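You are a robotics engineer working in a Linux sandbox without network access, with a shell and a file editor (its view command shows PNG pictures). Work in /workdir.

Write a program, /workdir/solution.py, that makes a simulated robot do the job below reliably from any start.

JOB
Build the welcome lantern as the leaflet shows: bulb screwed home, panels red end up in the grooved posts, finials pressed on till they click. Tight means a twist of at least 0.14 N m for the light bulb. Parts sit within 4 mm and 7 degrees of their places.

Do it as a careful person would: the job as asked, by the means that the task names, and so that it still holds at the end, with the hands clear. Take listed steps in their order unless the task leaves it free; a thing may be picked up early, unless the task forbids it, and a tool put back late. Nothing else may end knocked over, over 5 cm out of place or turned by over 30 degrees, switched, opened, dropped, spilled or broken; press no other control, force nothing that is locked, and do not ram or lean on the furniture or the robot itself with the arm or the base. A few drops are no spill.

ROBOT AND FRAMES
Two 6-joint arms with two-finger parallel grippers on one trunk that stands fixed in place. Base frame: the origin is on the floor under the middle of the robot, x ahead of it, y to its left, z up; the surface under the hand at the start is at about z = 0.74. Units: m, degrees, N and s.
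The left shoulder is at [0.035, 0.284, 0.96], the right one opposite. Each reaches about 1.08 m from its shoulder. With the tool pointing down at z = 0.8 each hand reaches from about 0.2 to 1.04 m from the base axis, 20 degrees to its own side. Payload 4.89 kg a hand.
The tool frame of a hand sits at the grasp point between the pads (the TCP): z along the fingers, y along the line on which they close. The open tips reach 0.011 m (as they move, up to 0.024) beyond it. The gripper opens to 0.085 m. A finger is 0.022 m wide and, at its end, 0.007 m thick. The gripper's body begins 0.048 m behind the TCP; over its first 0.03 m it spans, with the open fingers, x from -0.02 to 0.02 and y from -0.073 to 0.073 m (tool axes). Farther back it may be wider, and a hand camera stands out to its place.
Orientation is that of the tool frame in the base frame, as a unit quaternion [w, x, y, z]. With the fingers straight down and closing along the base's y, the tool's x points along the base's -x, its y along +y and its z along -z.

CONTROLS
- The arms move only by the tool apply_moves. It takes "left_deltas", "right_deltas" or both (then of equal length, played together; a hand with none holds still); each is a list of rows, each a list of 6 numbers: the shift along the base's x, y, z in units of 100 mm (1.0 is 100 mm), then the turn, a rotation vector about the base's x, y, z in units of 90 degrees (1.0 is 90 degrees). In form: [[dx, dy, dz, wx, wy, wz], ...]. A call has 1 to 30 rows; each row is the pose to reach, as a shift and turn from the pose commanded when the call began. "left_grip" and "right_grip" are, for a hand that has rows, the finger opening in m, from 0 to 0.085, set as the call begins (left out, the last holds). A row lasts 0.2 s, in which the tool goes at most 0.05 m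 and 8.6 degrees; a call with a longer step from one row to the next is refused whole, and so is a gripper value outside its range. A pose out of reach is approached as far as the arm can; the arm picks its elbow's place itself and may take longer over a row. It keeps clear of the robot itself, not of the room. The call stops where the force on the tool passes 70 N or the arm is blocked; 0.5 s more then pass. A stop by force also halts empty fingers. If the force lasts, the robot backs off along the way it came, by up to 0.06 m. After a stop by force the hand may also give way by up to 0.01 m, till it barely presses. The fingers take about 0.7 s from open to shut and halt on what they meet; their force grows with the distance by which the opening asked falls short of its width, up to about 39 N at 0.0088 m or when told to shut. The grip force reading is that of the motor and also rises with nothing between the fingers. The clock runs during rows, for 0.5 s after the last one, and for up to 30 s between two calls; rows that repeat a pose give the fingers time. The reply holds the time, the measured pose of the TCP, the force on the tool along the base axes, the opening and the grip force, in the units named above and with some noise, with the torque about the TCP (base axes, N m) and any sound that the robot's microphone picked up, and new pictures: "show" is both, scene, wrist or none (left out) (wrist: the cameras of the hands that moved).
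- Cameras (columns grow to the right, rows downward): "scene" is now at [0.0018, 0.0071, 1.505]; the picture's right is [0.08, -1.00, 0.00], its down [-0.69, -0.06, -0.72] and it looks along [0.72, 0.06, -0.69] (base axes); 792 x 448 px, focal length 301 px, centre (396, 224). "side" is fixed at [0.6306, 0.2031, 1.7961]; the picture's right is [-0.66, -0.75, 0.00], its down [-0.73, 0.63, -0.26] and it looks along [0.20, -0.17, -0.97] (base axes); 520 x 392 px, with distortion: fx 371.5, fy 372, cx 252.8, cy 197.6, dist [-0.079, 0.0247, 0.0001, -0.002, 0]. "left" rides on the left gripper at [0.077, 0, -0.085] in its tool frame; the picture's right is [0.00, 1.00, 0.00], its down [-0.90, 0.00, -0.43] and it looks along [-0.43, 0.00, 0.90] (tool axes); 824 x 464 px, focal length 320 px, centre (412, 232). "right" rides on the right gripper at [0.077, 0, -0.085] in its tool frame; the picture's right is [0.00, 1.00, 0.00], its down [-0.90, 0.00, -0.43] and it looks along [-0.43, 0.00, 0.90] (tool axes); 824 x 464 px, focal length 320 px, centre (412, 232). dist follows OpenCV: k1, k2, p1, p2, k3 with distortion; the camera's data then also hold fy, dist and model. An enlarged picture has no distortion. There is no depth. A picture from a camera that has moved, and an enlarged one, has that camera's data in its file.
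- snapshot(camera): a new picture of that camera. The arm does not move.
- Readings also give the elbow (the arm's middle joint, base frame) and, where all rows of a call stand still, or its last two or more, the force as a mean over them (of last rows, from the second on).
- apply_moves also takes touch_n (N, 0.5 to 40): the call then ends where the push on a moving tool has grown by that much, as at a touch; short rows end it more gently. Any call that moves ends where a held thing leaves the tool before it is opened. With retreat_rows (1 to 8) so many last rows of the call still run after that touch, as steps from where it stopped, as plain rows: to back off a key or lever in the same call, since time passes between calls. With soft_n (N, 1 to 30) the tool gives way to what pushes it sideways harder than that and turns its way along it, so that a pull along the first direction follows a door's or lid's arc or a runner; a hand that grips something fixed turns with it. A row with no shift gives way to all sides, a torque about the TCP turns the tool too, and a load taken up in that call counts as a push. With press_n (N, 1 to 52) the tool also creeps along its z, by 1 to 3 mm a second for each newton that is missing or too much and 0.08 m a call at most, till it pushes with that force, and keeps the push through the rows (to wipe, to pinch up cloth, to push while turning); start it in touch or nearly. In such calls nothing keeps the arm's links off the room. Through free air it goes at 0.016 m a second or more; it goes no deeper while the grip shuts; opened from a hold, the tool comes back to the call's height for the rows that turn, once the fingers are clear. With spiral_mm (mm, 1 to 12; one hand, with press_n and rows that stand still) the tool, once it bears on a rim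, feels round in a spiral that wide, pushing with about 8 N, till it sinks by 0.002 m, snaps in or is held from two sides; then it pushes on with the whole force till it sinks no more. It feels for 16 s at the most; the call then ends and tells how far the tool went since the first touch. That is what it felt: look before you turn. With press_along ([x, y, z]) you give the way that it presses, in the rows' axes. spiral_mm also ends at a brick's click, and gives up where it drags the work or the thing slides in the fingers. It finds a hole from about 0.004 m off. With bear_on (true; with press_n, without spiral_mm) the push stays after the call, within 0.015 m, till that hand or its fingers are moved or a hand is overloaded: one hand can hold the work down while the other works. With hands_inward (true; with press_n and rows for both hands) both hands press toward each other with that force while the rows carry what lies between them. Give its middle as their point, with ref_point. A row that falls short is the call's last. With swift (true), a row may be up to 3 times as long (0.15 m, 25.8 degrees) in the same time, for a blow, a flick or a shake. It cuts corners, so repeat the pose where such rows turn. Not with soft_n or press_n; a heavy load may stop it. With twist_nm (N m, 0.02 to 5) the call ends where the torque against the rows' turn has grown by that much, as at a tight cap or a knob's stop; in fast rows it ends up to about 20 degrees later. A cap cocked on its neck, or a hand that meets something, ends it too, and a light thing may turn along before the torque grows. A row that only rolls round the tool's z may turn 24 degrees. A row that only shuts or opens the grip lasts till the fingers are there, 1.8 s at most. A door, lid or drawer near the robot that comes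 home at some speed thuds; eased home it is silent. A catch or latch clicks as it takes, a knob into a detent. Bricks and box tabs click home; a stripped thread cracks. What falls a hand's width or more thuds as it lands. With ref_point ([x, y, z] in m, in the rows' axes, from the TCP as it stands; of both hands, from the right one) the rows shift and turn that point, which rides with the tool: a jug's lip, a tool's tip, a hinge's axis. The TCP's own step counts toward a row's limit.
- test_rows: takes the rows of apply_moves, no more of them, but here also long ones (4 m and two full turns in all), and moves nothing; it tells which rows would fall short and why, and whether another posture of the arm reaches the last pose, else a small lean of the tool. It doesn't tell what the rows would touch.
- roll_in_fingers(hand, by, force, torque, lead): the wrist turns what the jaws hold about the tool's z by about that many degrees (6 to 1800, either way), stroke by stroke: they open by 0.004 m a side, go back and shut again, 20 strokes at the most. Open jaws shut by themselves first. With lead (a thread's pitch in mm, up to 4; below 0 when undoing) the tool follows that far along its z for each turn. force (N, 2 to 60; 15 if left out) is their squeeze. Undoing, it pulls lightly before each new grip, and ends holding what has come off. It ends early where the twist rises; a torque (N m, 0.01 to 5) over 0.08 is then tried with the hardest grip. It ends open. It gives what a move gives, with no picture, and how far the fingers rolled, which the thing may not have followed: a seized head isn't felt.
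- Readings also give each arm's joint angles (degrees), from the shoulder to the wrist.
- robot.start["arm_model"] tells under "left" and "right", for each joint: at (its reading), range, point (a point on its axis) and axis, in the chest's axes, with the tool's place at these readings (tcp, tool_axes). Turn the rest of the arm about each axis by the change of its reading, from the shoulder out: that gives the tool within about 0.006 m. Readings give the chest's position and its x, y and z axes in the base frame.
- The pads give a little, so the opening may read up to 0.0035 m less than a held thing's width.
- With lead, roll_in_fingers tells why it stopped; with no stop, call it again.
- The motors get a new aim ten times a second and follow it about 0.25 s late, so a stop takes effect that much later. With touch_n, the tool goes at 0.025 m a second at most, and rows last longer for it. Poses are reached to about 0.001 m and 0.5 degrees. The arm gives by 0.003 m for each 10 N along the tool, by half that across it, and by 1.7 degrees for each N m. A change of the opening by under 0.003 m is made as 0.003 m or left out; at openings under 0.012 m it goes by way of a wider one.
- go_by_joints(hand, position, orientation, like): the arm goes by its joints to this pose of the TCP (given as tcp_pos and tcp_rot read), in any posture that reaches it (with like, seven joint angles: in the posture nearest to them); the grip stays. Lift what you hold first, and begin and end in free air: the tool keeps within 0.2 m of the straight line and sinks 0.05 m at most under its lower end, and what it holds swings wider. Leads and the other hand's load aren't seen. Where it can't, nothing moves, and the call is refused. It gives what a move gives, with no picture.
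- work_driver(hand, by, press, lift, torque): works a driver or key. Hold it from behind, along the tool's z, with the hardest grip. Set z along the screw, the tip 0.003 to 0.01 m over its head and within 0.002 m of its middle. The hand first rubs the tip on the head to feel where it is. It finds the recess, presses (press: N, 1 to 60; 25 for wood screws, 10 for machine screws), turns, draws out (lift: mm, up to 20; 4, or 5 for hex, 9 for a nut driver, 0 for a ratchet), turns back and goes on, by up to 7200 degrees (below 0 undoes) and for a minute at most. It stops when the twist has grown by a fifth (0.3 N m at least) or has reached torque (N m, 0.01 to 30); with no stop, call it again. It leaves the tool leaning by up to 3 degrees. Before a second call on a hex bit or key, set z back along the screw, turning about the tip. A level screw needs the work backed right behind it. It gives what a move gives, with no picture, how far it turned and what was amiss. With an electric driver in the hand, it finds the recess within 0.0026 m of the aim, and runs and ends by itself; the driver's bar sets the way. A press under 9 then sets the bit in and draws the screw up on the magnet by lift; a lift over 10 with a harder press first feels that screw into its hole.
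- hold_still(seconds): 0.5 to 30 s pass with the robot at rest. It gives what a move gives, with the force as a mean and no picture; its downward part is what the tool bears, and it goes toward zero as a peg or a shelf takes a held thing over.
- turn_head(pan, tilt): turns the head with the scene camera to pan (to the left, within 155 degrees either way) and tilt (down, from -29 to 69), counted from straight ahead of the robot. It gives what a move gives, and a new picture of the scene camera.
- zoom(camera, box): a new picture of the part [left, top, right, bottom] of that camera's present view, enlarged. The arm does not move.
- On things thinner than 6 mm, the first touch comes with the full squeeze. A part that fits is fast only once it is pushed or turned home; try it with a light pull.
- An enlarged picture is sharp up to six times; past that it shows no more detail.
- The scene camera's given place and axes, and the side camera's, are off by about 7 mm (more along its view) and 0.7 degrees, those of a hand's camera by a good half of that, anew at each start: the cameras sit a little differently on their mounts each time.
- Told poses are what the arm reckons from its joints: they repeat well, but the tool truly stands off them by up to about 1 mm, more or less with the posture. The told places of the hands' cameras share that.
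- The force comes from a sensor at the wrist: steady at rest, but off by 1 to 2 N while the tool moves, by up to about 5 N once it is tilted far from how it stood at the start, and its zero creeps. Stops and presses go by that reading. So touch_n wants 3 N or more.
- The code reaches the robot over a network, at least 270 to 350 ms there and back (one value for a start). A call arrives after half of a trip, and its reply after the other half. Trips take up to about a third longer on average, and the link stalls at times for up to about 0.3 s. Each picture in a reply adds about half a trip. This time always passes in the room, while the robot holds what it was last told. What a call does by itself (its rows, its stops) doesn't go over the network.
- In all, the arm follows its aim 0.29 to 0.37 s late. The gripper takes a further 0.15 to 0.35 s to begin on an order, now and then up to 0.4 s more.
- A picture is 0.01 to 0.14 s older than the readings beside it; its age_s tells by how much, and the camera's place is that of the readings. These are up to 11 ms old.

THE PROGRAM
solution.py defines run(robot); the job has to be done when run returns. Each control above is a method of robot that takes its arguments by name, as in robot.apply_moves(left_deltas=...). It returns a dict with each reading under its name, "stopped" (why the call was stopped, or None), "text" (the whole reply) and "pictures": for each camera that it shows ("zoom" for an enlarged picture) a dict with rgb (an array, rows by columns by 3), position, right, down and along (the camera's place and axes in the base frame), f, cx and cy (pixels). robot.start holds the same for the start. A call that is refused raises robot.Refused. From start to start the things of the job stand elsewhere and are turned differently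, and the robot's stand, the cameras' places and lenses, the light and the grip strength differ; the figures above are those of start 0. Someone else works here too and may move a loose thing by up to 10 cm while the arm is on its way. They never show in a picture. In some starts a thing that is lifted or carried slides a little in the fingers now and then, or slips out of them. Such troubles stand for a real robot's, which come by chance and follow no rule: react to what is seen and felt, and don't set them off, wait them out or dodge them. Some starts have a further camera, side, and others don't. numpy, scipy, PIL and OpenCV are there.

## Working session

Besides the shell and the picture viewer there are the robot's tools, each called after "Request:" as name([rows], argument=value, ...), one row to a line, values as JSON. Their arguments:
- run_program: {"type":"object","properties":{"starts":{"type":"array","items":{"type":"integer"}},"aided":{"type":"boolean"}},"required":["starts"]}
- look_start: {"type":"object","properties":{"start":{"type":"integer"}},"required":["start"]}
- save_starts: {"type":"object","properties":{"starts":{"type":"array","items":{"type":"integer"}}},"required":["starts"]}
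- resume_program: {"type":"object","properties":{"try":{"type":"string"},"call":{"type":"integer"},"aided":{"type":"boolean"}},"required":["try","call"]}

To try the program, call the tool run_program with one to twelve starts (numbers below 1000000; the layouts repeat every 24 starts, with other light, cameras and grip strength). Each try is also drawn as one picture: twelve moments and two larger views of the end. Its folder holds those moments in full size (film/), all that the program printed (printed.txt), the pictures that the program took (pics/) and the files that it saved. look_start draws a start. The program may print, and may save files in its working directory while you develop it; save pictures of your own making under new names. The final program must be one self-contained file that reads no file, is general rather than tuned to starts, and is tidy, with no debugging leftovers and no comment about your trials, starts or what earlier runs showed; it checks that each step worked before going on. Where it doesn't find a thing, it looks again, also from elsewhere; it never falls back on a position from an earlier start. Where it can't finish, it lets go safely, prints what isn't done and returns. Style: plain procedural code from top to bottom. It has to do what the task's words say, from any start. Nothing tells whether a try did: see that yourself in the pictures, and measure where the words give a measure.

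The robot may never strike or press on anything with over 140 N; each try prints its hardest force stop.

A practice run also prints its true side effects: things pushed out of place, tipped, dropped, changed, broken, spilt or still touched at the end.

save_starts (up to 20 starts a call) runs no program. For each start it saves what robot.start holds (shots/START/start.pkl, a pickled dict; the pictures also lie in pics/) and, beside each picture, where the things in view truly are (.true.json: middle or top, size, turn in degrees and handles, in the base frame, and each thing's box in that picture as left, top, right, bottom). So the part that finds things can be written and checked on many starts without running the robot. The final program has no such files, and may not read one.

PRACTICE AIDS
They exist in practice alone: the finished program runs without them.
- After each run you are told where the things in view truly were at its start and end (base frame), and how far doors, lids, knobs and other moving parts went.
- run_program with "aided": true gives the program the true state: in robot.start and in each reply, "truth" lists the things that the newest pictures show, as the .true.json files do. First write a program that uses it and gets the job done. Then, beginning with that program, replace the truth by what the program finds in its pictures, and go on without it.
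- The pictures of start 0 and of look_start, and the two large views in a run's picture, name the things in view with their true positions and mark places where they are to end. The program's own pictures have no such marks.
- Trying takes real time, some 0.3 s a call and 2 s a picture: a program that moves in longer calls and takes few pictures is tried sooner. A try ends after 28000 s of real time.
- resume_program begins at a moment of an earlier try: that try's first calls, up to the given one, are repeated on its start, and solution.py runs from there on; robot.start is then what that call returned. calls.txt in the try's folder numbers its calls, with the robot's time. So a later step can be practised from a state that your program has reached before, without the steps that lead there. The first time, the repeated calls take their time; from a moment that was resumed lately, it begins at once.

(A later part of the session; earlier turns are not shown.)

```bash
cd /workdir && cat dev/p1_core.py
```

```text
"""Builds the welcome lantern: ring, bulb, posts, panels, top frame, finials.

Poses are 4 x 4 matrices in the base frame; lengths are in metres, angles in degrees.
"""
import collections
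import contextlib
import itertools

import cv2
import numpy as np
from scipy.optimize import least_squares
from scipy.spatial.transform import Rotation

TABLE = 0.74
X, Y, Z = np.eye(3)
SIDE = {"left": 1, "right": -1}
OTHER = {"left": "right", "right": "left"}

# Arm: upper arm, forearm, sideways offset of the wrist, wrist link, wrist to TCP.
UPPER_ARM, FOREARM, WRIST_OFFSET, WRIST_LINK, TOOL = 0.425, 0.392, 0.134, 0.1, 0.242
ARM_SPAN = 0.808

# What is known at the moment: the robot, its newest readings, the things and what the hands hold.
now = {}
things = {}
mounted = {}
held = {}
# What went before: (name, pose) where a part was not found, tool poses at which a grip failed, steps tried and done.
doubted = []
bad_grips = []
tries = collections.Counter()
done = set()


class Trouble(Exception):
    """A step did not work out."""


class InTheWay(Trouble):
    """The robot held an arm back from the other one."""


# ---------------------------------------------------------------- poses

def unit(v):
    return v / (np.linalg.norm(v, axis=-1, keepdims=True) + 1e-12)


def shift(x=0.0, y=0.0, z=0.0):
    T = np.eye(4)
    T[:3, 3] = x, y, z
    return T


def turn(axis, degrees=1.0):
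    T = np.eye(4)
    T[:3, :3] = Rotation.from_rotvec(np.asarray(axis, float) * degrees, degrees=True).as_matrix()
    return T


def at(point, T):
    """The orientation of T, put at this point."""
    T = T.copy()
    T[..., :3, 3] = point
    return T


def apply(T, points):
    return np.asarray(points, float) @ T[:3, :3].T + T[:3, 3]


def placed(poses, points):
    return points @ poses[:, :3, :3].transpose(0, 2, 1) + poses[:, None, :3, 3]


def difference(A, B):
    """Shift and rotation vector (degrees) that lead from pose A to pose B."""
    return B[:3, 3] - A[:3, 3], Rotation.from_matrix(B[:3, :3] @ A[:3, :3].T).as_rotvec(degrees=True)


def apart(A, B):
    return tuple(np.linalg.norm(v) for v in difference(A, B))


def heading(v):
    return np.degrees(np.arctan2(v[1], v[0]))


def lean(T):
    """Angle between the z axis of T and the upright."""
    return np.degrees(np.arccos(np.clip(T[..., 2, 2], -1, 1)))


def wrap(angle, period=360):
    return (angle + period / 2) % period - period / 2


DOWN = turn(Y, 180)
inv = np.linalg.inv


def pointing(yaw=0.0, tilt=0.0):
    """Fingers down, then leaning by tilt toward the heading yaw; with tilt > 0 the camera is on the low side."""
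    return turn(Z, yaw) @ turn(Y, -tilt) @ DOWN


# ---------------------------------------------------------------- arm model

def shoulder(hand):
    return np.array([0.06, 0.42 * SIDE[hand], 0.96])


def posture(hand, T):
    """Arm postures for tool poses: pan, reach and height of the forearm's end, dip, swing and roll of the wrist."""
    T = np.reshape(T, (-1, 4, 4))
    if not len(T):
        return np.zeros((0, 6))
    wrist = T[:, :3, 3] - TOOL * T[:, :3, 2] - shoulder(hand)
    radius = np.maximum(np.hypot(wrist[:, 0], wrist[:, 1]), WRIST_OFFSET)
    pan = np.arctan2(wrist[:, 1], wrist[:, 0]) + SIDE[hand] * np.arcsin(WRIST_OFFSET / radius)
    M = Rotation.from_euler("z", -pan[:, None]).as_matrix() @ T[:, :3, :3] @ DOWN[:3, :3]
    dip = np.arctan2(M[:, 0, 2], M[:, 2, 2])
    swing = np.arcsin(np.clip(-M[:, 1, 2], -1, 1))
    roll = np.arctan2(M[:, 1, 0], M[:, 1, 1])
    reach = np.sqrt(radius ** 2 - WRIST_OFFSET ** 2) - WRIST_LINK * np.cos(dip)
    return np.stack([pan, reach, wrist[:, 2] + WRIST_LINK * np.sin(dip), dip, swing, roll], 1)


def wrist_bend(Q):
    """The angle of the wrist's first joint, which ends at 273 degrees."""
    stretch = np.clip(np.hypot(Q[:, 1], Q[:, 2]), 0.1, ARM_SPAN)
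    at_end = np.arccos((stretch ** 2 + FOREARM ** 2 - UPPER_ARM ** 2) / (2 * stretch * FOREARM))
    return 90 + np.degrees(at_end - np.arctan2(Q[:, 2], Q[:, 1]) - Q[:, 3])


def within_reach(Q, span=ARM_SPAN):
    stretch = np.hypot(Q[:, 1], Q[:, 2])
    dip, swing, roll = np.degrees(Q[:, 3:]).T
    return ((stretch < span) & (Q[:, 1] > 0.2) & (dip > -100) & (dip < 70) & (abs(swing) < 66) & (abs(roll) < 168)
            & (wrist_bend(Q) < 268))


def arm_links(hand, Q):
    """Tool poses for postures, and points along the forearm and the wrist."""
    pan, reach, height, dip = Q[:, 0:1], Q[:, 1:2], Q[:, 2:3], Q[:, 3:4]
    out = np.cos(pan) * X + np.sin(pan) * Y
    inward = SIDE[hand] * (np.sin(pan) * X - np.cos(pan) * Y)
    stretch = np.minimum(np.hypot(reach, height), UPPER_ARM + FOREARM)
    raised = np.arctan2(height, reach) + np.arccos(
        np.clip((stretch ** 2 + UPPER_ARM ** 2 - FOREARM ** 2) / (2 * stretch * UPPER_ARM), -1, 1))
    elbow = shoulder(hand) + UPPER_ARM * (np.cos(raised) * out + np.sin(raised) * Z)
    end = shoulder(hand) + reach * out + height * Z
    bend = end + WRIST_OFFSET * inward
    wrist = bend + WRIST_LINK * (np.cos(dip) * out - np.sin(dip) * Z)
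    T = np.tile(np.eye(4), (len(Q), 1, 1))
    T[:, :3, :3] = (Rotation.from_euler("z", pan) * Rotation.from_euler("YXZ", Q[:, 3:])).as_matrix() @ DOWN[:3, :3]
    T[:, :3, 3] = wrist + TOOL * T[:, :3, 2]
    points = [elbow + (end - elbow) * k for k in (0.2, 0.4, 0.6, 0.8, 1)]
    return T, np.stack(points + [(end + bend) / 2, bend, 1.2 * bend - 0.2 * wrist, wrist], 1)


def fingertip(width):
    """How far the fingers reach beyond the TCP at this opening."""
    return np.sqrt(0.0575 ** 2 - (width / 2 - 0.0055) ** 2) - 0.033


def gripper_balls(width):
    """The gripper and its camera as balls (x, y, z, radius) in the tool frame."""
    tip, y = fingertip(width), width / 2
    half = [(0.0075, y + 0.0035, tip - d, 0.0035) for d in (0.006, 0.013, 0.02, 0.027, 0.034)]
    half += [(0.003, y + 0.0035, tip - 0.0035, 0.0035), (0.01, y + 0.001, tip - 0.001, 0.0014),
             (0.01, y + 0.006, tip - 0.001, 0.0014), (0.002, y + 0.007, tip - 0.018, 0.006),
             (0.002, y + 0.008, tip - 0.03, 0.007), (0.007, y + 0.008, tip - 0.044, 0.012),
             (0.006, y + 0.023, tip - 0.051, 0.009), (0.004, y / 2 + 0.037, -0.055, 0.014),
             (0.002, y / 4 + 0.043, -0.075, 0.018), (0, 0.015, -0.068, 0.02)]
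    balls = [(a * x, b * y, z, r) for x, y, z, r in half for a in (-1, 1) for b in (-1, 1)]
    balls += [(0, 0, z, 0.042) for z in (-0.108, -0.14, -0.17, -0.2)] + [(0, 0, -0.26, 0.05)]
    return np.array(balls + [(0.081, 0, -0.095, 0.027), (0.058, 0, -0.12, 0.02)])


# ---------------------------------------------------------------- the things' bulk

# Boxes (middle, half size) in each kind's own frame. Origins: base and frame, middle of the top face;
# ring and finial, middle of the underside; bulb, middle of the globe; post and panel, middle of the top
# of the body; racks and leaflet, on the table. The z axis is the one that points up in the lantern.
BULK = {
    "base": [((0, 0, -0.015), (0.075, 0.075, 0.015)), ((0, 0, 0.013), (0.0145, 0.0145, 0.013))],
    "ring": [((0, 0, 0.007), (0.024, 0.024, 0.007))],
    "bulb": [((0, 0, 0), (0.019, 0.019, 0.02)), ((0, 0, -0.035), (0.01, 0.01, 0.015))],
    "post": [((0, 0, -0.065), (0.01, 0.01, 0.065)), ((0, 0, -0.137), (0.007, 0.007, 0.008)),
             ((0, 0, 0.009), (0.0036, 0.0036, 0.009))],
    "panel": [((0, 0, -0.064), (0.049, 0.002, 0.064))],
    "frame": [((0, 0, -0.004), (0.075, 0.075, 0.004))],
    "finial": [((0, 0, 0.012), (0.0085, 0.0085, 0.012))],
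    "post rack": [((0, 0, 0.011), (0.035, 0.125, 0.011))],
    "panel rack": [((0, 0, 0.01), (0.06, 0.1, 0.01))],
    "spacer": [((0, 0, 0.006), (0.07, 0.07, 0.006))],
    "leaflet": [((0.1, 0, 0.15), (0.1, 0.21, 0.15))],
}


WIDTH = {"base": 0.029, "ring": 0.052, "bulb": 0.041, "post": 0.02, "panel": 0.004, "frame": 0.033, "finial": 0.0185}


def kind_of(name):
    return name.rstrip("0123456789 ")


def small_loose_parts():
    return [name for name in things if kind_of(name) in ("ring", "bulb", "finial") and name not in mounted]


def bulk_balls(name, T):
    """Points on a thing's boxes as small balls, placed by T."""
    points = []
    for middle, half in BULK[kind_of(name)]:
        steps = [np.linspace(-h, h, int(h / 0.012) + 2) for h in half]
        points += [np.add(middle, p) for p in itertools.product(*steps)]
    return np.c_[apply(T, points), np.zeros(len(points))]


def distance_to(points, name, T):
    local = (points - T[:3, 3]) @ T[:3, :3]
    beyond = [abs(local - middle) - half for middle, half in BULK[kind_of(name)]]
    return np.min([np.linalg.norm(np.maximum(b, 0), axis=-1) + np.minimum(b.max(-1), 0) for b in beyond], 0)


def distance_to_things(points, ignore=()):
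    """Distance of each point from the nearest thing that is not ignored."""
    gap = np.full(points.shape[:-1], 1.0)
    for name, T in things.items():
        if name not in ignore:
            gap = np.minimum(gap, distance_to(points, name, T))
    return gap


def inland(points):
    """How far points are behind the table's front edge."""
    return apply(inv(now["table"]), points)[..., 0]


def distance_to_table(points):
    return np.maximum(points[..., 2] - TABLE, -inland(points))


def parked(hand):
    return at((0.42, 0.58 * SIDE[hand], 1.1), pointing())


def arm_balls(hand, T, width=0.085):
    """The whole arm as balls in the base frame, with its tool at T."""
    balls, links = gripper_balls(width), arm_links(hand, posture(hand, T))[1][0]
    return np.vstack([np.c_[apply(T, balls[:, :3]), balls[:, 3]], np.c_[links, np.full(len(links), 0.06)]])


def clearance(hand, Q, width, ignore=(), load=None, grazing=False, other=None):
    """For each posture, the room left round the arm, the gripper and the load (balls in the tool frame).

    With grazing, fingers and load may come close to the table. The other arm counts where it is now, or with
    its tool at the pose given.
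    """
    if not len(Q):
        return np.zeros(0)
    T, links = arm_links(hand, Q)
    balls = gripper_balls(width) if load is None else np.vstack([gripper_balls(width), load])
    centres = np.concatenate([placed(T, balls[:, :3]), links], 1)
    radii = np.r_[balls[:, 3], np.full(links.shape[1], 0.07)]
    stout = radii > 0.011
    room = np.minimum(distance_to_things(centres, ignore) - radii,
                      (distance_to_table(centres) - radii) * np.where(grazing & ~stout, 6, 1)).min(1)
    arm = arm_balls(OTHER[hand], tool(OTHER[hand]) if other is None else other)
    arm = arm[arm[:, 3] > 0.011]
    between = np.linalg.norm(centres[:, stout, None] - arm[:, :3], axis=-1) - radii[stout, None] - arm[:, 3]
    return np.minimum(room, between.min((1, 2)) - 0.05)


# ---------------------------------------------------------------- moving

def call(control, **arguments):
    """Uses one of the robot's controls and keeps its readings."""
    try:
        reply = getattr(now["robot"], control)(**arguments)
    except now["robot"].Refused as refusal:
        raise Trouble(f"{control} was refused: {refusal}") from refusal
    now.update(reply)
    now["clicked"] = now.get("clicked") or any(word in reply["text"] for word in ("heard: snap", "heard: click"))
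    if 'heard' in reply['text'] or reply['stopped'] and 'as much as was asked' not in reply['stopped']: log('      >', control, now['t'], reply['stopped'], [l for l in reply['text'].split('\n') if 'heard' in l]) #D
    if 'out of reach' in reply['text']: log(fmt(tool('left') @ DOWN), fmt(tool('right') @ DOWN), '      >', [l[:200] for l in reply['text'].split('\n') if 'out of reach' in l]) #D
    return reply


def tool(hand):
    w, x, y, z = now[hand + "_tcp_rot"]
    T = shift(*now[hand + "_tcp_pos"])
    T[:3, :3] = Rotation.from_quat([x, y, z, w]).as_matrix()
    return T


def opening(hand):
    return float(now[hand + "_width"])


def force(hand):
    return np.array(now[hand + "_force"], float)


def play(hand, poses, grip=None, **options):
    """Runs through these poses, one a row. Returns why the robot stopped early, or None."""
    for first in range(0, len(poses), 30):
        start = tool(hand)
        steps = [difference(start, T) for T in poses[first:first + 30]]
        arguments = {hand + "_deltas": [[float(v) for v in np.r_[d * 10, w / 90]] for d, w in steps]}
        if grip is not None and first == 0:
            arguments[hand + "_grip"] = float(grip)
        stopped = call("apply_moves", **arguments, **options)["stopped"]
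        if hand in held and ("left the tool" in (stopped or "") or opening(hand) < WIDTH[kind_of(held[hand][0])] / 2):
            log('SLIP', held[hand][0], 'at', fmt(tool(hand) @ held[hand][1]), 'after', round(now['t'] - now['t grip'], 1), 's') #D
            raise Trouble(f"the {kind_of(held.pop(hand)[0])} slipped out of the fingers")
        if "would meet the other arm" in now["text"]:
            raise InTheWay("the arms are in each other's way")
        if stopped:
            return stopped
    return None


def between(A, B, step):
    """Poses from A to B, at most step and 6 degrees apart."""
    d, w = difference(A, B)
    n = int(max(np.linalg.norm(d) / step, np.linalg.norm(w) / 6)) + 1
    return [at(A[:3, 3] + d * k / n, turn(w, k / n) @ A) for k in range(1, n + 1)]


def straight(hand, goal, step=0.02, rest=1, grip=None, **options):
    """A straight move with rows of at most that length, then some rows of rest."""
    return play(hand, between(tool(hand), goal, step) + [goal] * rest, grip, **options)


def settle(hand, goal):
    """Takes up what the arm still lacks of a pose in free air."""
    for _ in range(3):
        distance, angle = apart(tool(hand), goal)
        if distance < 0.0003 and angle < 0.15:
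            return
        straight(hand, goal)


def set_grip(hand, width):
    play(hand, [tool(hand)] * 4, width)


def route(hand, goal, width):
    """Postures along a free way to the goal: straight if it can be, else raised, drawn in or stepping aside."""
    first, last = posture(hand, tool(hand))[0], posture(hand, goal)[0]
    load = bulk_balls(*held[hand]) if hand in held else None
    ends = clearance(hand, np.array([first, last]), width, load=load)

    def via(q, rise, back):
        height = min(q[2] + rise, 0.6)
        return np.r_[q[0], min(max(q[1] - back, 0.25), np.sqrt(ARM_SPAN ** 2 - height ** 2)), height, q[3:]]

    def aside(q):
        Q = np.array([via(q + np.eye(6)[0] * pan, 0.01, back) for pan in (0, -0.04, 0.04) for back in (0, -0.03, 0.03)])
        return Q[clearance(hand, Q, width, load=load, grazing=True).argmax()]

    rises = (0, 0.04, 0.09, 0.15, 0.23, 0.32)
    ways = sorted(itertools.product(rises, rises, (0, 0.12)), key=sum)
    best = (-1.0, None)
    for (a, b), (up, over, back) in itertools.product([(first, last), (aside(first), aside(last))], ways):
        corners = [first, a, via(a, up, 0), via(a, up, back), via(b, over, back), via(b, over, 0), b, last]
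        Q = np.vstack([np.linspace(p, q, int(np.max(abs(q - p) * [70, 100, 100, 25, 25, 15])) + 2)[1:]
                       for p, q in zip(corners, corners[1:])])
        path = arm_links(hand, Q)[0][:, :3, 3]
        if wrist_bend(Q).max() > 271 or back and hand in held and inland(path).min() < min(*inland(path[[0, -1]]), 0.08):
            continue
        wanted = np.minimum(ends[0] + 0.3 * np.linalg.norm(path - tool(hand)[:3, 3], axis=1),
                            ends[1] + 0.3 * np.linalg.norm(path - goal[:3, 3], axis=1))
        room = clearance(hand, Q, width, load=load)
        spare = (room - np.minimum(wanted - 0.003, 0.03)).min()
        if spare >= 0:
            return Q
        if spare > best[0] and room.min() > min(0.008, ends.min() - 0.001):
            best = (spare, Q)
    if best[1] is None:
        raise Trouble("no free way for the " + hand + " hand")
    return best[1]


def travel(hand, goal, grip=None, step=0.036):
    """Takes the hand through free air to a pose."""
    if not within_reach(posture(hand, goal), ARM_SPAN + 0.005)[0]:
        raise Trouble("a pose is out of reach")
    poses = np.concatenate([[tool(hand)], arm_links(hand, route(hand, goal, max(opening(hand), grip or 0)))[0]])
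    pieces = [difference(A, B) for A, B in zip(poses, poses[1:])]
    clock = np.cumsum([0] + [max(np.linalg.norm(d) / step, np.linalg.norm(w) / 7.5, 1e-6) for d, w in pieces])
    ease = [0.3, 0.9] if clock[-1] > 2 else []
    times = np.linspace(sum(ease[1:]), clock[-1] - sum(ease[1:]), int(clock[-1] - 2 * sum(ease[1:])) + 2)[1:]
    rows = []
    for t in ease + list(times) + [clock[-1] - e for e in ease[:1]]:
        k = min(np.searchsorted(clock, t, side="right"), len(pieces)) - 1
        part = (t - clock[k]) / (clock[k + 1] - clock[k])
        rows.append(at(poses[k][:3, 3] + pieces[k][0] * part, turn(pieces[k][1], part) @ poses[k]))
    stopped = play(hand, rows + [goal] * 2, grip)
    distance, angle = apart(tool(hand), goal)
    if stopped or distance > 0.008 or angle > 3:
        raise Trouble(f"the {hand} hand did not arrive: {stopped}")


def park(hand):
    if apart(tool(hand), parked(hand))[0] > 0.02:
        travel(hand, parked(hand))
```

```bash
cd /workdir && cat dev/p2_vision.py
```

```text
# ---------------------------------------------------------------- the parts' shapes

def circle(radius, z, x=0.0, y=0.0, n=24):
    angles = np.arange(n) * 2 * np.pi / n
    return np.c_[x + radius * np.cos(angles), y + radius * np.sin(angles), np.full(n, z)]


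def oblong(a, b, z, x=0.0, y=0.0):
    return np.array([(x + a, y + b, z), (x - a, y + b, z), (x - a, y - b, z), (x + a, y - b, z)])


def grooved(z):
    corners = [(-10, -10), (10, -10), (10, -3), (5, -3), (5, 3), (10, 3),
               (10, 10), (3, 10), (3, 5), (-3, 5), (-3, 10), (-10, 10)]
    return np.array([(x, y, z) for x, y in corners])


def lathe(profile):
    return [circle(radius, z) for z, radius in profile]


def shape(solids, rims=()):
    """Faces and edges of solids (stacks of outlines, bottom first) and of flat rims, all given in mm.

    An edge is its two ends and the normals of the two faces that meet in it.
    """
    faces, normals, edges = [], [], []
    for outlines in solids:
        V = np.array([outlines[0] * Z] + list(outlines) + [outlines[-1] * Z]) / 1000
        W = np.roll(V, -1, 1)
        N = unit(np.cross(W[1:] - V[:-1], V[1:] - W[:-1]))
        N[0], N[-1] = -Z, Z
        faces.append(np.stack([V[:-1], W[:-1], W[1:], V[1:]], 2).reshape(-1, 4, 3))
        normals.append(N.reshape(-1, 3))
        edges.append(np.stack([V[1:-1], W[1:-1], N[:-1], N[1:]], 2).reshape(-1, 4, 3))
        edges.append(np.stack([V[1:-2], V[2:-1], np.roll(N, 1, 1)[1:-1], N[1:-1]], 2).reshape(-1, 4, 3))
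    for outline, normal in rims:
        n = np.tile(normal, (len(outline), 1))
        edges.append(np.stack([outline / 1000, np.roll(outline, -1, 0) / 1000, n, 0 * n], 1))
    return {"faces": np.vstack(faces), "normals": np.vstack(normals), "edges": np.vstack(edges)}


CORNERS = [(55, 55), (-55, 55), (-55, -55), (55, -55)]
GLOBE = [(20.5 * np.sin(a), 20.5 * np.cos(a)) for a in np.radians(np.arange(-30, 90, 14))]
SHAPES = {
    "base": shape([[oblong(75, 75, -30), oblong(75, 75, 0)], lathe([(0, 14.5), (26, 14.5)])],
                  [(oblong(7.25, 7.25, 0, x, y), Z) for x, y in CORNERS]),
    "ring": shape([lathe([(0, 26), (14, 26)])], [(circle(15.5, 14), Z)]),
    "bulb": shape([lathe([(-49.5, 4), (-47, 6.7), (-33.5, 6.9)]),
                   lathe([(-33.5, 10.3), (-25.5, 11.7), (-11.2, 18)] + GLOBE)]),
    "post": shape([[oblong(7, 7, -144), oblong(7, 7, -130)], [grooved(-130), grooved(0)],
                   lathe([(0, 3.6), (16, 3.6), (17.5, 2.4)])]),
    "panel": shape([[oblong(49, 2, -128), oblong(49, 2, 0)]],
                   [(oblong(41.7, half, 2 * side, 0, z)[:, [0, 2, 1]], side * Y)
                    for z, half in ((-26.1, 18.8), (-84.2, 36.8)) for side in (-1, 1)]),
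    "pin": shape([lathe([(-8, 3.6), (8, 3.6), (9.5, 2.4)])]),
    "frame": shape([[oblong(75, 75, -8), oblong(75, 75, 0)]],
                   [(oblong(42, 42, 0), Z)] + [(circle(4.7, 0, x, y, 8), Z) for x, y in CORNERS]),
    "finial": shape([lathe([(0, 8.4), (11, 8.4), (14.2, 9.35), (20, 8.45), (25.1, 1.9)])]),
    "post rack": shape([[oblong(35, 125, 0), oblong(35, 125, 22)]]),
    "panel rack": shape([[oblong(60, 100, 0), oblong(60, 100, 20)]]),
    "spacer": shape([[oblong(70, 70, 0), oblong(70, 70, 1)]]),
    "leaflet": shape([[oblong(0.5, 210, 2), oblong(0.5, 210, 302)]]),
}
BARE_BASE = SHAPES["base"]


def place_base(B):
    """Notes where the base stands. Its shape takes in what is mounted: all faces, and edges of posts and frame."""
    things["base"] = now["base was"] = B
    things.update({name: B @ T for name, (_, T) in mounted.items()})
    parts = [(kind_of(name), SHAPES[kind_of(name)], T) for name, (_, T) in mounted.items()]
    edges = [np.concatenate([apply(T, part["edges"][:, :2]), part["edges"][:, 2:] @ T[:3, :3].T], 1)
             for kind, part, T in parts if kind in ("post", "frame")]
    SHAPES["base"] = {"faces": np.vstack([BARE_BASE["faces"]] + [apply(T, part["faces"]) for _, part, T in parts]),
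                      "normals": np.vstack([BARE_BASE["normals"]] + [part["normals"] @ T[:3, :3].T for _, part, T in parts]),
                      "edges": np.vstack([BARE_BASE["edges"]] + edges)}


# ---------------------------------------------------------------- pictures

HAND_CAMERA = at((0.077, 0, -0.085), turn(Y, -25.47) @ turn(Z, 90))
mount_error = {hand: np.eye(4) for hand in SIDE}


def scenery():
    """The things that may hide others. Mounted parts count as one with the base."""
    loose = {name: T for name, T in things.items() if name not in mounted}
    return dict(loose, **{name: tool(hand) @ grip for hand, (name, grip) in held.items()})


def camera_at(hand, T, width=0.085):
    """The hand's camera with the tool at T, and all that may get in its way."""
    own = gripper_balls(width)[:-7]
    other = arm_balls(OTHER[hand], tool(OTHER[hand]), opening(OTHER[hand]))
    return {"hand": hand, "tool": T, "told": T @ HAND_CAMERA, "pose": T @ HAND_CAMERA @ mount_error[hand],
            "f": 320.4, "centre": np.array([412.0, 232.0]), "size": np.array([824, 464]),
            "robot": np.vstack([np.c_[apply(T, own[:, :3]), own[:, 3]], other]), "around": scenery()}


def view_of(hand, picture):
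    told = shift(*picture["position"])
    told[:3, :3] = Rotation.from_matrix(np.array([picture["right"], picture["down"], picture["along"]]).T).as_matrix()
    rgb = np.asarray(picture["rgb"], np.float32)
    return dict(camera_at(hand, tool(hand), opening(hand)), told=told, pose=told @ mount_error[hand], f=picture["f"],
                centre=np.array([picture["cx"], picture["cy"]], float), size=np.array(rgb.shape[1::-1]),
                rgb=rgb, tone=np.sqrt(cv2.GaussianBlur(rgb, (0, 0), 0.8)))


def project(view, points):
    local = (points - view["pose"][:3, 3]) @ view["pose"][:3, :3]
    return view["centre"] + view["f"] * local[..., :2] / np.maximum(local[..., 2:], 0.01)


def onto_level(view, pixels, z):
    """Where the rays through these pixels meet the level z."""
    pixels = np.asarray(pixels, float)
    rays = np.concatenate([(pixels - view["centre"]) / view["f"], np.ones(pixels.shape[:-1] + (1,))], -1)
    rays = rays @ view["pose"][:3, :3].T
    return view["pose"][:3, 3] + rays * (z - view["pose"][2, 3]) / np.minimum(rays[..., 2:], -0.05)


def take_picture(hand, points=None, margin=0.012):
    """A picture of the hand's camera: whole, or enlarged to these points and a margin round them."""
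    if points is None:
        return view_of(hand, call("snapshot", camera=hand)["pictures"][hand])
    camera = camera_at(hand, tool(hand))
    size, margin = camera["size"], max(margin, 0.052 - np.ptp(points, axis=0).max() / 2)
    pixels = project(camera, np.vstack([points + margin * d for d in np.vstack([np.eye(3), -np.eye(3)])]))
    low, high = np.clip(pixels.min(0), 0, size), np.clip(pixels.max(0), 0, size)
    half = size / 2 * np.clip(((high - low) / size).max(), 1 / 5, 0.98)
    middle = np.clip((low + high) / 2, half, size - half)
    box = [float(v) for v in np.r_[middle - half, middle + half]]
    return view_of(hand, call("zoom", camera=hand, box=box)["pictures"]["zoom"])


def sample(image, pixels, border=cv2.BORDER_REPLICATE):
    pixels = (np.clip(pixels, -100, 2000) - 0.5).astype(np.float32)
    return cv2.remap(image, pixels, None, cv2.INTER_LINEAR, borderMode=border)


def behind_robot(view, points):
    eye = view["pose"][:3, 3]
    centres = view["robot"][:, :3] - eye
    along = unit(points - eye) @ centres.T
    near = (centres ** 2).sum(1) - along ** 2 < (view["robot"][:, 3] + 0.0008) ** 2
    return (near & (along > 0) & (along < np.linalg.norm(points - eye, axis=1)[:, None])).any(1)


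def behind_part(view, points, name, T):
    model = SHAPES[kind_of(name)]
    faces, normals = apply(T, model["faces"]), model["normals"] @ T[:3, :3].T
    front = ((view["pose"][:3, 3] - faces[:, 0]) * normals).sum(1) > 0
    faces, normals = faces[front], normals[front]
    corners = project(view, faces)
    sides = np.roll(corners, -1, 1) - corners
    offsets = project(view, points)[:, None, None] - corners
    inside = (sides[..., 0] * offsets[..., 1] - sides[..., 1] * offsets[..., 0] <= 0).all(2)
    return (inside & (points @ normals.T - (faces[:, 0] * normals).sum(1) < -0.0008)).any(1)


def hidden(view, points, name=None, T=None):
    """Which points lie behind the gripper, the known things, or the named part at T."""
    behind = behind_robot(view, points)
    eye = view["pose"][:3, 3]
    rays = unit(points - eye)
    for other, U in dict(view["around"], **({name: T} if name else {})).items():
        if kind_of(other) in SHAPES:
            vertices = SHAPES[kind_of(other)]["edges"][:, 0]
            centre = (vertices.max(0) + vertices.min(0)) / 2
            near = np.linalg.norm(np.cross(apply(U, centre) - eye, rays), axis=1)
            near = ~behind & (near < np.linalg.norm(vertices - centre, axis=1).max())
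            if near.any():
                behind[near] = behind_part(view, points[near], other, U)
    return behind


def outline(view, name, T, count=2400, most=240):
    """Points on the part's visible edges and the edges' directions, in the part's own frame.

    So many points are spread over all of the outline; of those in the picture, no more than most are looked at.
    """
    a, b, n1, n2 = SHAPES[kind_of(name)]["edges"].transpose(1, 0, 2)
    eye = apply(inv(T), view["pose"][:3, 3]) - (a + b) / 2
    front1, front2 = (eye * n1).sum(1) > 0, (eye * n2).sum(1) > 0
    crease = ((n1 * n2).sum(1) < 0.3) & (kind_of(name) not in ("finial", "bulb"))
    shown = (front1 != front2) | (crease & front1)
    a, b = a[shown], b[shown]
    ends = np.cumsum(np.linalg.norm(project(view, apply(T, a)) - project(view, apply(T, b)), axis=1) ** 0.8 + 1e-6)
    marks = (np.arange(count) + 0.5) / count * ends[-1]
    k = np.searchsorted(ends, marks)
    part = (ends[k] - marks) / np.diff(ends, prepend=0)[k]
    points = a[k] + (b - a)[k] * (0.04 + 0.92 * part[:, None])
    pixels = project(view, apply(T, points))
    seen = np.flatnonzero(((pixels > 3) & (pixels < view["size"] - 3)).all(1))
    seen = seen[::len(seen) // (most * (3 if name == "base" and mounted else 1) + 1) + 1]
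    seen = seen[~hidden(view, apply(T, points[seen]), name, T)]
    return points[seen], unit(b - a)[k[seen]]


def across(view, T, points, directions):
    """Pixels of outline points and the picture's directions across the outline there."""
    pixels = project(view, apply(T, points))
    along = unit(project(view, apply(T, points + 1e-4 * directions)) - pixels)
    return pixels, along[:, ::-1] * [-1, 1]


# ---------------------------------------------------------------- fitting shapes to pictures

def contrast_gain(name):
    """The factor that makes a clear edge of this part rise by about 1 a pixel."""
    return {"bulb": 8, "finial": 4}.get(kind_of(name), 3)


def nearest_edges(image, pixels, normals, radius):
    """The strongest edge across the outline near each pixel, and its strength."""
    steps = np.arange(-radius - 1, radius + 2)
    line = pixels[:, None] + normals[:, None] * steps[:, None]
    along = (normals[:, ::-1] * [-1, 1])[:, None]
    profile = sum(sample(image, line + along * k) for k in (-3, -1.5, 0, 1.5, 3)) / 5
    slope = np.linalg.norm(np.gradient(profile, axis=1), axis=2)
    peaks = (slope[:, 1:-1] >= slope[:, :-2]) & (slope[:, 1:-1] >= slope[:, 2:])
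    k = np.argmax(peaks * (np.sqrt(slope) * np.exp(-0.5 * (steps / radius) ** 2))[:, 1:-1], 1) + 1
    rows = np.arange(len(k))
    before, peak, after = slope[rows, k - 1], slope[rows, k], slope[rows, k + 1]
    offset = steps[k] + np.clip(0.5 * (before - after) / np.minimum(before - 2 * peak + after, -1e-6), -1, 1)
    return pixels + normals * offset[:, None], peak * peaks.any(1)


def nudge(values):
    return at(values[:3], turn(values[3:6]))


def adjust(names, views, posed, spread, radii):
    """Finds the values that lay the outlines of the named parts on the edges in the pictures.

    posed(values) gives poses by name, and the views, for these values; spread tells how far each may stray.
    Returns the values and, for each part, the share of its outline that lies on an edge.
    """
    spread = np.array(spread, float)
    free = np.diag(spread)[spread > 0]
    x, shares = np.zeros(len(free)), dict.fromkeys(names, 0.0)
    for radius in radii:
        poses, cameras = posed(x @ free)
        found = []
        for (k, camera), name in itertools.product(enumerate(cameras), names):
            points, directions = outline(dict(camera, around=dict(camera["around"], **poses)), name, poses[name])
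            if len(points) > 10:
                pixels, normals = across(camera, poses[name], points, directions)
                edges, strength = nearest_edges(views[k]["tone"], pixels, normals, radius)
                found.append((k, name, points, normals, edges, strength * contrast_gain(name)))
        if not found:
            return x @ free, dict.fromkeys(names, 0.0)
        clear = np.clip(np.concatenate([f[5] for f in found]) * 2.5 - 0.5, 0, 1)

        def misses(x):
            poses, cameras = posed(x @ free)
            return np.concatenate([((project(cameras[k], apply(poses[name], points)) - edges) * normals).sum(1)
                                   for k, name, points, normals, edges, _ in found])

        for _ in range(3):
            e = misses(x)
            J = np.stack([(misses(x + d) - e) / 1e-4 for d in 1e-4 * np.eye(len(x))], 1)
            weights = clear / (1 + (e / max(0.6, radius / 4)) ** 2) ** 1.5
            x = x - np.linalg.solve(J.T @ (J * weights[:, None]) + 4 * np.eye(len(x)), J.T @ (weights * e) + 4 * x)
        on_edge, owners = clear * np.exp(-0.5 * (misses(x) / 1.3) ** 2), np.concatenate([[f[1]] * len(f[2]) for f in found])
        shares = {name: on_edge[owners == name].sum() / ((owners == name).sum() + 5) for name in names}
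    return x @ free, shares


def refine(name, T, views, axes, spread, radii=(7, 4, 3, 3)):
    """Fits a part's pose, which may shift along and turn about the given axes by about spread.

    The arm stands a little off in each posture, so all views but the last may shift too.
    """
    F = at(T[:3, 3], axes)
    rest = inv(F) @ T

    def posed(values):
        offsets = np.r_[values[6:], 0, 0, 0].reshape(-1, 3)
        return {name: F @ nudge(values) @ rest}, [dict(view, pose=shift(*d) @ view["pose"]) for view, d in zip(views, offsets)]

    values, shares = adjust([name], views, posed, list(spread) + [0.0004] * 3 * (len(views) - 1), radii)
    return posed(values)[0][name], shares[name]


def edge_maps(view, name):
    """For eight directions, at a third of the picture's size, how clearly an edge runs across them."""
    key = ("edge maps", contrast_gain(name))
    if key not in view:
        image = cv2.GaussianBlur(view["tone"] * contrast_gain(name), (0, 0), 1.0)
        gy, gx = np.gradient(image, axis=(0, 1))
        xx, xy, yy = [cv2.GaussianBlur(p.sum(2), (0, 0), 1.8)[1::3, 1::3] for p in (gx * gx, gx * gy, gy * gy)]
        angles = 2 * np.pi * np.arange(8)[:, None, None] / 8
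        aligned = ((xx - yy) * np.cos(angles) + 2 * xy * np.sin(angles)) / (xx + yy + 0.03)
        view[key] = (np.maximum(aligned, 0) ** 2 * np.tanh(2.5 * np.sqrt(xx + yy))).astype(np.float32)
    return view[key]


def slide_to_match(name, T, views, plane, span):
    """Slides the part's outline over the pictures, by up to span along two directions; returns the best pose."""
    sights = []
    for view in views:
        points, directions = outline(view, name, T, most=130)
        if len(points) > 12:
            pixels, normals = across(view, T, points, directions)
            motion = np.stack([(project(view, apply(T, points) + 1e-3 * d) - pixels) * 1e3 for d in plane], 2)
            sights.append((edge_maps(view, name), pixels, normals, motion))
    if not sights:
        return T, 0.0
    speeds = np.max([np.linalg.norm(sight[3], axis=1).mean(0) for sight in sights], 0)
    counts = np.clip(span * speeds / 3, 1, 22).astype(int)
    shifts = np.stack(np.meshgrid(*[np.linspace(-span, span, 2 * n + 1) for n in counts])).reshape(2, -1)
    scores = []
    for maps, pixels, normals, motion in sights:
        u, v = ((pixels[..., None] + motion @ shifts) / 3).astype(int).transpose(1, 0, 2)
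        inside = (u >= 0) & (u < maps.shape[2]) & (v >= 0) & (v < maps.shape[1])
        bins = np.round(np.arctan2(normals[:, 1], normals[:, 0]) / np.pi * 8).astype(int) % 8
        scores.append(maps[bins[:, None], v * inside, u * inside] * inside)
    scores = np.vstack(scores).mean(0)
    return shift(*(shifts[:, scores.argmax()] @ plane)) @ T, scores.max()


def likely_poses(name, guesses, views, plane, span, count):
    """The first of the guessed poses as it is, and those that match the pictures best when slid."""
    matches = sorted((slide_to_match(name, T, views, np.array(plane), span) for T in guesses), key=lambda m: -m[1])
    return [guesses[0]] + [T for T, _ in matches[:count]]


def best_fit(name, guesses, views, axes, spread, plane, span, count=3):
    """Of several guessed poses, the one that fits the pictures best, refined; and how well it fits."""
    starts = likely_poses(name, guesses, views, plane, span, count)
    return max((refine(name, T, views, axes, spread) for T in starts), key=lambda fit: fit[1])
```

```bash
cd /workdir && cat dev/p3_looking.py
```

```text
# ---------------------------------------------------------------- looking at one thing

UPRIGHT = np.eye(4)
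STEEP, SLANTED = ((-13, 0), (10, 0)), ((25, 0), (38, 0))
# How each kind rests on the table, at heading zero; the usual way comes first (the frame lies on a spacer).
RESTING = {
    "base": [shift(z=0.03)],
    "ring": [UPRIGHT, shift(-0.007, 0, 0.026) @ turn(Y, 90)],
    "bulb": [shift(z=0.0205) @ turn(Y, 72), shift(z=0.0205) @ turn(Y, 100)],
    "post": [shift(0.065, 0, 0.01) @ turn(Y, 90)],
    "panel": [shift(0.064, 0, 0.002) @ turn(Y, 90) @ turn(Z, 90)],
    "frame": [shift(z=0.022), shift(z=0.008)],
    "finial": [shift(-0.012, 0, 0.0083) @ turn(Y, 84), UPRIGHT],
    "post rack": [UPRIGHT],
    "panel rack": [UPRIGHT],
    "leaflet": [turn(Y, 29)],
}


def extent(name, T):
    return bulk_balls(name, T)[:, :3]


def middle(name, T):
    return apply(T, BULK[kind_of(name)][0][0])


def viewpoints(hand, point, distance, slants):
    """The hand's camera in all free places from which it faces the point; slants are (tilt, roll) of the tool."""
    for far in (distance, 1.3 * distance, 1.7 * distance):
        back = shift(0.233 * far - 0.077, 0, 0.085 - 0.972 * far)
        poses = np.array([at(point, pointing(yaw, tilt)) @ turn(Z, roll) @ back
                          for tilt, roll in slants for yaw in range(-170, 180, 20)])
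        poses = poses[within_reach(posture(hand, poses), ARM_SPAN - 0.01)]
        if len(poses):
            poses = poses[clearance(hand, posture(hand, poses), 0.085) > 0.03]
        if len(poses) > 2:
            break
    if not len(poses):
        raise Trouble("there is no place to look from")
    return [camera_at(hand, T) for T in poses]


def in_sight(camera, name, T):
    """The share of the part's outline that the camera would see."""
    return len(outline(camera, name, T, 40)[0]) / 40


def look_from_elsewhere(hand, name, T, views, slants=STEEP + SLANTED, margin=0.015):
    """A picture of the part from the viewpoint close at hand that adds most to the views taken so far."""
    point, points = middle(name, T), extent(name, T)

    def merit(camera):
        sight = unit(camera["told"][:3, 3] - point)
        change = [min(np.linalg.norm(sight - unit(v["told"][:3, 3] - point)), 0.6)
                  + min(apart(camera["tool"], v["tool"])[1], 90) / 250 for v in views]
        sides = min(*abs(sight @ T[:3, :2]), 0.5) if kind_of(name) == "post" and views else 0
        return (min(change, default=3 * sight[2]) + 2 * sides + in_sight(camera, name, T)
                - apart(camera["tool"], tool(hand))[1] / 600)

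    cameras = viewpoints(hand, point, 0.2 + np.ptp(points, axis=0).max() / 2, slants)
    travel(hand, max(cameras, key=merit)["tool"], 0.085)
    return take_picture(hand, points, margin)


def calibrate(hand):
    """Finds how the hand's camera really sits on its mount, from pictures of the base at differing slants."""
    park(OTHER[hand])
    views, B = [], things["base"]
    for slant in ((0, 0), (35, 0), (30, 90), (35, 180), (30, -90), (20, 0)):
        try:
            view = look_from_elsewhere(hand, "base", B, views, [slant], 0.02)
        except Trouble:
            continue
        sight = unit(B[:3, 3] - view["pose"][:3, 3])
        guesses = [shift(*sight * d) @ turn_about(B, a) for a in (0, -3, 3, -6, 6) for d in np.arange(-0.024, 0.025, 0.006)]
        view["base"], share = best_fit("base", guesses, [view], UPRIGHT, (0.02, 0.02, 0.02, 1, 1, 8), (X, Y), 0.025)
        log('  cal view', hand, round(share, 2)) #D
        if share > 0.6:
            views.append(view)
    if len(views) < 4:
        raise Trouble("the base is not where it was seen")

    def posed(values):
        error = nudge(values[:6])
        return ({"base": turn_about(shift(*values[6:8]) @ B, values[8])},
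                [dict(view, pose=view["told"] @ error) for view in views])

    spread = np.array([0.008] * 3 + [0.4] * 3 + [0.02, 0.02, 5])

    def misses(x):
        poses, cameras = posed(x * spread)
        return np.concatenate([x] + [(project(camera, extent("base", poses["base"])[::9])
                                      - project(view, extent("base", view["base"])[::9])).ravel()
                                     for camera, view in zip(cameras, views)])

    first = least_squares(misses, np.zeros(9), loss="soft_l1").x * spread
    values, shares = adjust(["base"], views, lambda v: posed(first + v), spread / 3, (5, 3, 3))
    log('calibrated', hand, len(views), (first + values).round(4).tolist(), shares) #D
    if shares["base"] < 0.65:
        raise Trouble("the pictures of the base do not agree")
    mount_error[hand] = nudge((first + values)[:6])
    things.update(posed(first + values)[0])


def turn_about(T, degrees, point=None):
    """T, turned about the upright through the point (its own origin if none is given)."""
    point = T[:3, 3] if point is None else point
    return shift(*point) @ turn(Z, degrees) @ shift(*-point) @ T


def lookalikes(name, T, askew=False):
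    """Poses that the colours hardly tell from T: a panel's lean, a post's ends, and its roll if it lies askew."""
    if kind_of(name) == "panel" and lean(T) < 6:
        return [at(T[:3, 3], turn(Z, heading(T[:3, 0])) @ turn(X, a)) for a in (0, -2.7, 2.7)]
    if kind_of(name) != "post" or lean(T) < 30:
        return [T]
    over = shift(z=-0.065) @ turn(X, 180) @ shift(z=0.065)
    return [T @ U @ turn(Z, a) for U in (UPRIGHT, over) for a in ((0, 18, 36, 54, 72) if askew else (0,))]


def groove_marks(view, name, T):
    """For each of the post's four sides, how much darker its middle is than its flanks; nan where it is not seen."""
    marks = np.full(4, np.nan)
    view = dict(view, around=dict(view["around"], **{name: T}))
    for side in range(4):
        S = T @ turn(Z, 90 * side)
        rows = np.array([[apply(S, (0.01, y, z)) for z in np.linspace(-0.105, -0.008, 16)]
                         for y in (-0.0063, 0.0063, -0.0018, -0.0006, 0.0006, 0.0018)])
        pixels = project(view, rows)
        seen = ((pixels > 2) & (pixels < view["size"] - 2)).all((0, 2))
        seen &= ~hidden(view, rows.reshape(-1, 3)).reshape(6, -1).any(0)
        sight = unit(view["pose"][:3, 3] - rows[0, 8]) @ S[:3, :3]
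        if sight[0] > max(0.2, 0.5 * abs(sight[1])) and seen.sum() > 3:
            tones = np.log(sample(view["tone"], pixels).sum(2)[:, seen])
            marks[side] = np.median(tones[:2].min(0) - tones[2:], axis=1).max()
    return marks


def read_grooves(name, views):
    """Turns the post's frame so that its x and y axes point out of the grooves. Tells whether that is clear."""
    marks = np.array([groove_marks(view, name, things[name]) for view in views])
    said = np.nan_to_num(np.clip((marks - 0.17) / 0.14, -1, 1)).sum(0)
    x, y = said[0] - said[2], said[1] - said[3]
    log('      grooves', marks.round(2).tolist(), round(x, 2), round(y, 2)) #D
    things[name] = things[name] @ turn(Z, heading(np.sign([x, y]) + 1e-9) - 45) if x and y else things[name]
    return min(abs(x), abs(y)) > 0.6


def examine(name, views):
    """Measures a loose part anew from all of these views. Only with two or more is its slant open to doubt."""
    kind, T = kind_of(name), things[name]
    guesses = [turn_about(U, a, middle(name, T)) for U in lookalikes(name, T) for a in (0, -5, 5)]
    if kind in ("finial", "bulb") and len(views) < 3:
        guesses += [turn_about(T, a, middle(name, T)) for a in range(12, 360, 12)]
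        spot = shift(*middle(name, T)[:2], TABLE)
        guesses += [spot @ turn(Z, a) @ R for R in RESTING[kind] for a in range(0, 360 if lean(R) else 1, 12)]
    starts = likely_poses(name, guesses, views, (X, Y), 0.012, 5)
    T, share = max((refine(name, U, views, UPRIGHT, (0.004, 0.004, 0, 0, 0, 6), (12, 7, 4, 3, 3)) for U in starts),
                   key=lambda fit: fit[1])
    if len(views) > 1:
        U, better = max((refine(name, U, views, UPRIGHT, [0.004] * 3 + [12] * 3, radii)
                         for U, radii in [(T, (5, 3, 3))] + [(U, (16, 11, 7, 5, 3, 3)) for U in starts[:3]]), key=lambda fit: fit[1])
        T = U if better > share + 0.04 else T
        share = refine(name, T, views[-1:], UPRIGHT, [0.0005] * 3 + [0] * 3, (4, 3))[1]
    note('examine ' + name, views[-1]['hand'], views[-1], [(name, T)], share) #D
    if share < (0.5 if len(views) > 1 else 0.25):
        doubted.append((name, things.pop(name)))
        raise Trouble(f"the {kind} is not where it was seen")
    things[name] = T


def inspect(hand, name):
    """Looks at a loose part from above and from aside, and at a post till its grooves are clear."""
    park(OTHER[hand])
    views = []
    for _ in range(4):
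        views.append(look_from_elsewhere(hand, name, things[name], views))
        examine(name, views)
        if len(views) > 1 and (kind_of(name) != "post" or read_grooves(name, views)):
            return views
    raise Trouble("the grooves of a post cannot be made out")


def watch(hand):
    """Brings the other hand's camera to where it sees the held part, as far as may be along the line of the grip."""
    name, grip = held[hand]
    T = tool(hand) @ grip
    point = (middle(name, T) + things["base"][:3, 3] + 0.05 * Z) / 2

    def merit(camera):
        sight = unit(camera["told"][:3, 3] - middle(name, T))
        squarely = min(abs(sight @ tool(hand)[:3, 1]), 0.4 if kind_of(name) in ("finial", "ring") else 0.7)
        return (squarely + 1.5 * in_sight(camera, name, T) + 0.7 * in_sight(camera, "base", things["base"])
                - 0.1 * strain(OTHER[hand], camera["tool"])[0] - apart(camera["tool"], tool(OTHER[hand]))[1] / 900)

    cameras = viewpoints(OTHER[hand], point, 0.37, ((32, 0), (44, 0), (56, 0)))
    with contextlib.suppress(InTheWay):
        travel(OTHER[hand], max(cameras, key=merit)["tool"], 0.085)


def fit_base(view, span=0.005):
    B = things["base"]
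    return best_fit("base", [turn_about(B, a) for a in (0, -1.5, 1.5)], [view], UPRIGHT,
                    (0.003, 0.003, 0.001, 0, 0, 2), (X, Y), span, 2)


def onto_pin(B, finial, views):
    """The lantern's pose, shifted by as much as the pin under the held finial stands off its place."""
    place = min((B @ poses[0] for poses in PLACES["finial"]), key=lambda T: apart(T, finial)[0])
    views = [dict(view, around={"finial": finial, "frame": B @ mounted["frame"][1]}) for view in views]
    pin, share = best_fit("pin", [place], views, UPRIGHT, (0.0015, 0.0015, 0.0003, 0, 0, 0), (X, Y), 0.002, 1)
    log('    pin', (difference(place, pin)[0] * 1000).round(1), round(share, 2)); now['pin'] = pin #D
    return shift(*difference(place, pin)[0][:2]) @ B if share > 0.4 else B


def fit_held(hand, views):
    """From pictures of the held part and of the lantern by both cameras: the poses of both, and how well they fit."""
    name, grip = held[hand]
    F = tool(hand)
    (theirs, their_share), (own, own_share) = fit_base(views[2]), fit_base(views[3])
    offset = own[:3, 3] - theirs[:3, 3]
    if min(their_share, own_share) < 0.5 or np.linalg.norm(offset) > 0.004:
        own, offset = own if own_share > their_share else theirs, np.zeros(3)
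    B = at(own[:3, 3] * [1, 1, 0] + things["base"][2, 3] * Z, own)

    def cameras(change):
        return [dict(view, pose=shift(*(offset + change) * (view["hand"] != hand)) @ view["pose"],
                     around=dict(view["around"], base=B)) for view in views]

    pivot = F @ shift(z=0.012)
    guesses = [pivot @ turn(Y, a) @ inv(pivot) @ F @ grip for a in sorted(range(-36, 37, 3), key=abs)]
    spread = [0.003, 0.0005, 0.003, 0.5, 3, 0.7]
    found, _ = best_fit(name, guesses, cameras(0)[:2], F, spread, (F[:3, 0], F[:3, 2]), 0.009)

    def posed(values):
        return ({"base": turn_about(shift(*values[6:8]) @ B, values[8]),
                 name: pivot @ nudge(values[:6]) @ inv(pivot) @ found}, cameras(values[9:]))

    values, shares = adjust(["base", name], views, posed, spread + [0.001, 0.001, 1] + [0.0008] * 3, (5, 3, 3))
    poses, cameras = posed(values)
    now['fit'] = (cameras, (offset + values[9:]) * 1000, own_share, their_share) #D
    if kind_of(name) == "finial":
        poses["base"] = onto_pin(poses["base"], poses[name], cameras[:2])
    return poses, shares


def measure_held(hand):
    """Measures, with both hands' cameras, how the part sits in the fingers and where the lantern stands."""
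    name, grip = held[hand]
    lantern = np.vstack([extent(part, things[part]) for part in ["base", *mounted]])
    views = [take_picture(h, points) for points in (extent(name, tool(hand) @ grip), lantern) for h in (OTHER[hand], hand)]
    poses, shares = fit_held(hand, views)
    for camera in now['fit'][0][1:]: show(dict(camera, around=dict(camera['around'], **poses)), poses.items(), 'held ' + name) #D
    note('held ' + name, OTHER[hand], now['fit'][0][0], [(n, poses[n]) for n in (name, 'base')], shares[name]) #D
    d, w = difference(grip, inv(tool(hand)) @ poses[name]); log('    in-hand', (d * 1000).round(1), w.round(1), 'base', (difference(things['base'], poses['base'])[0] * 1000).round(1)[:2], 'cam', now['fit'][1].round(1), 'share %.2f' % shares['base']) #D
    if shares["base"] < 0.45:
        now["base in doubt"] = True
        raise Trouble("the base is not where it was seen")
    place_base(poses["base"])
    if shares[name] > 0.45:
        held[hand] = (name, inv(tool(hand)) @ poses[name])
```

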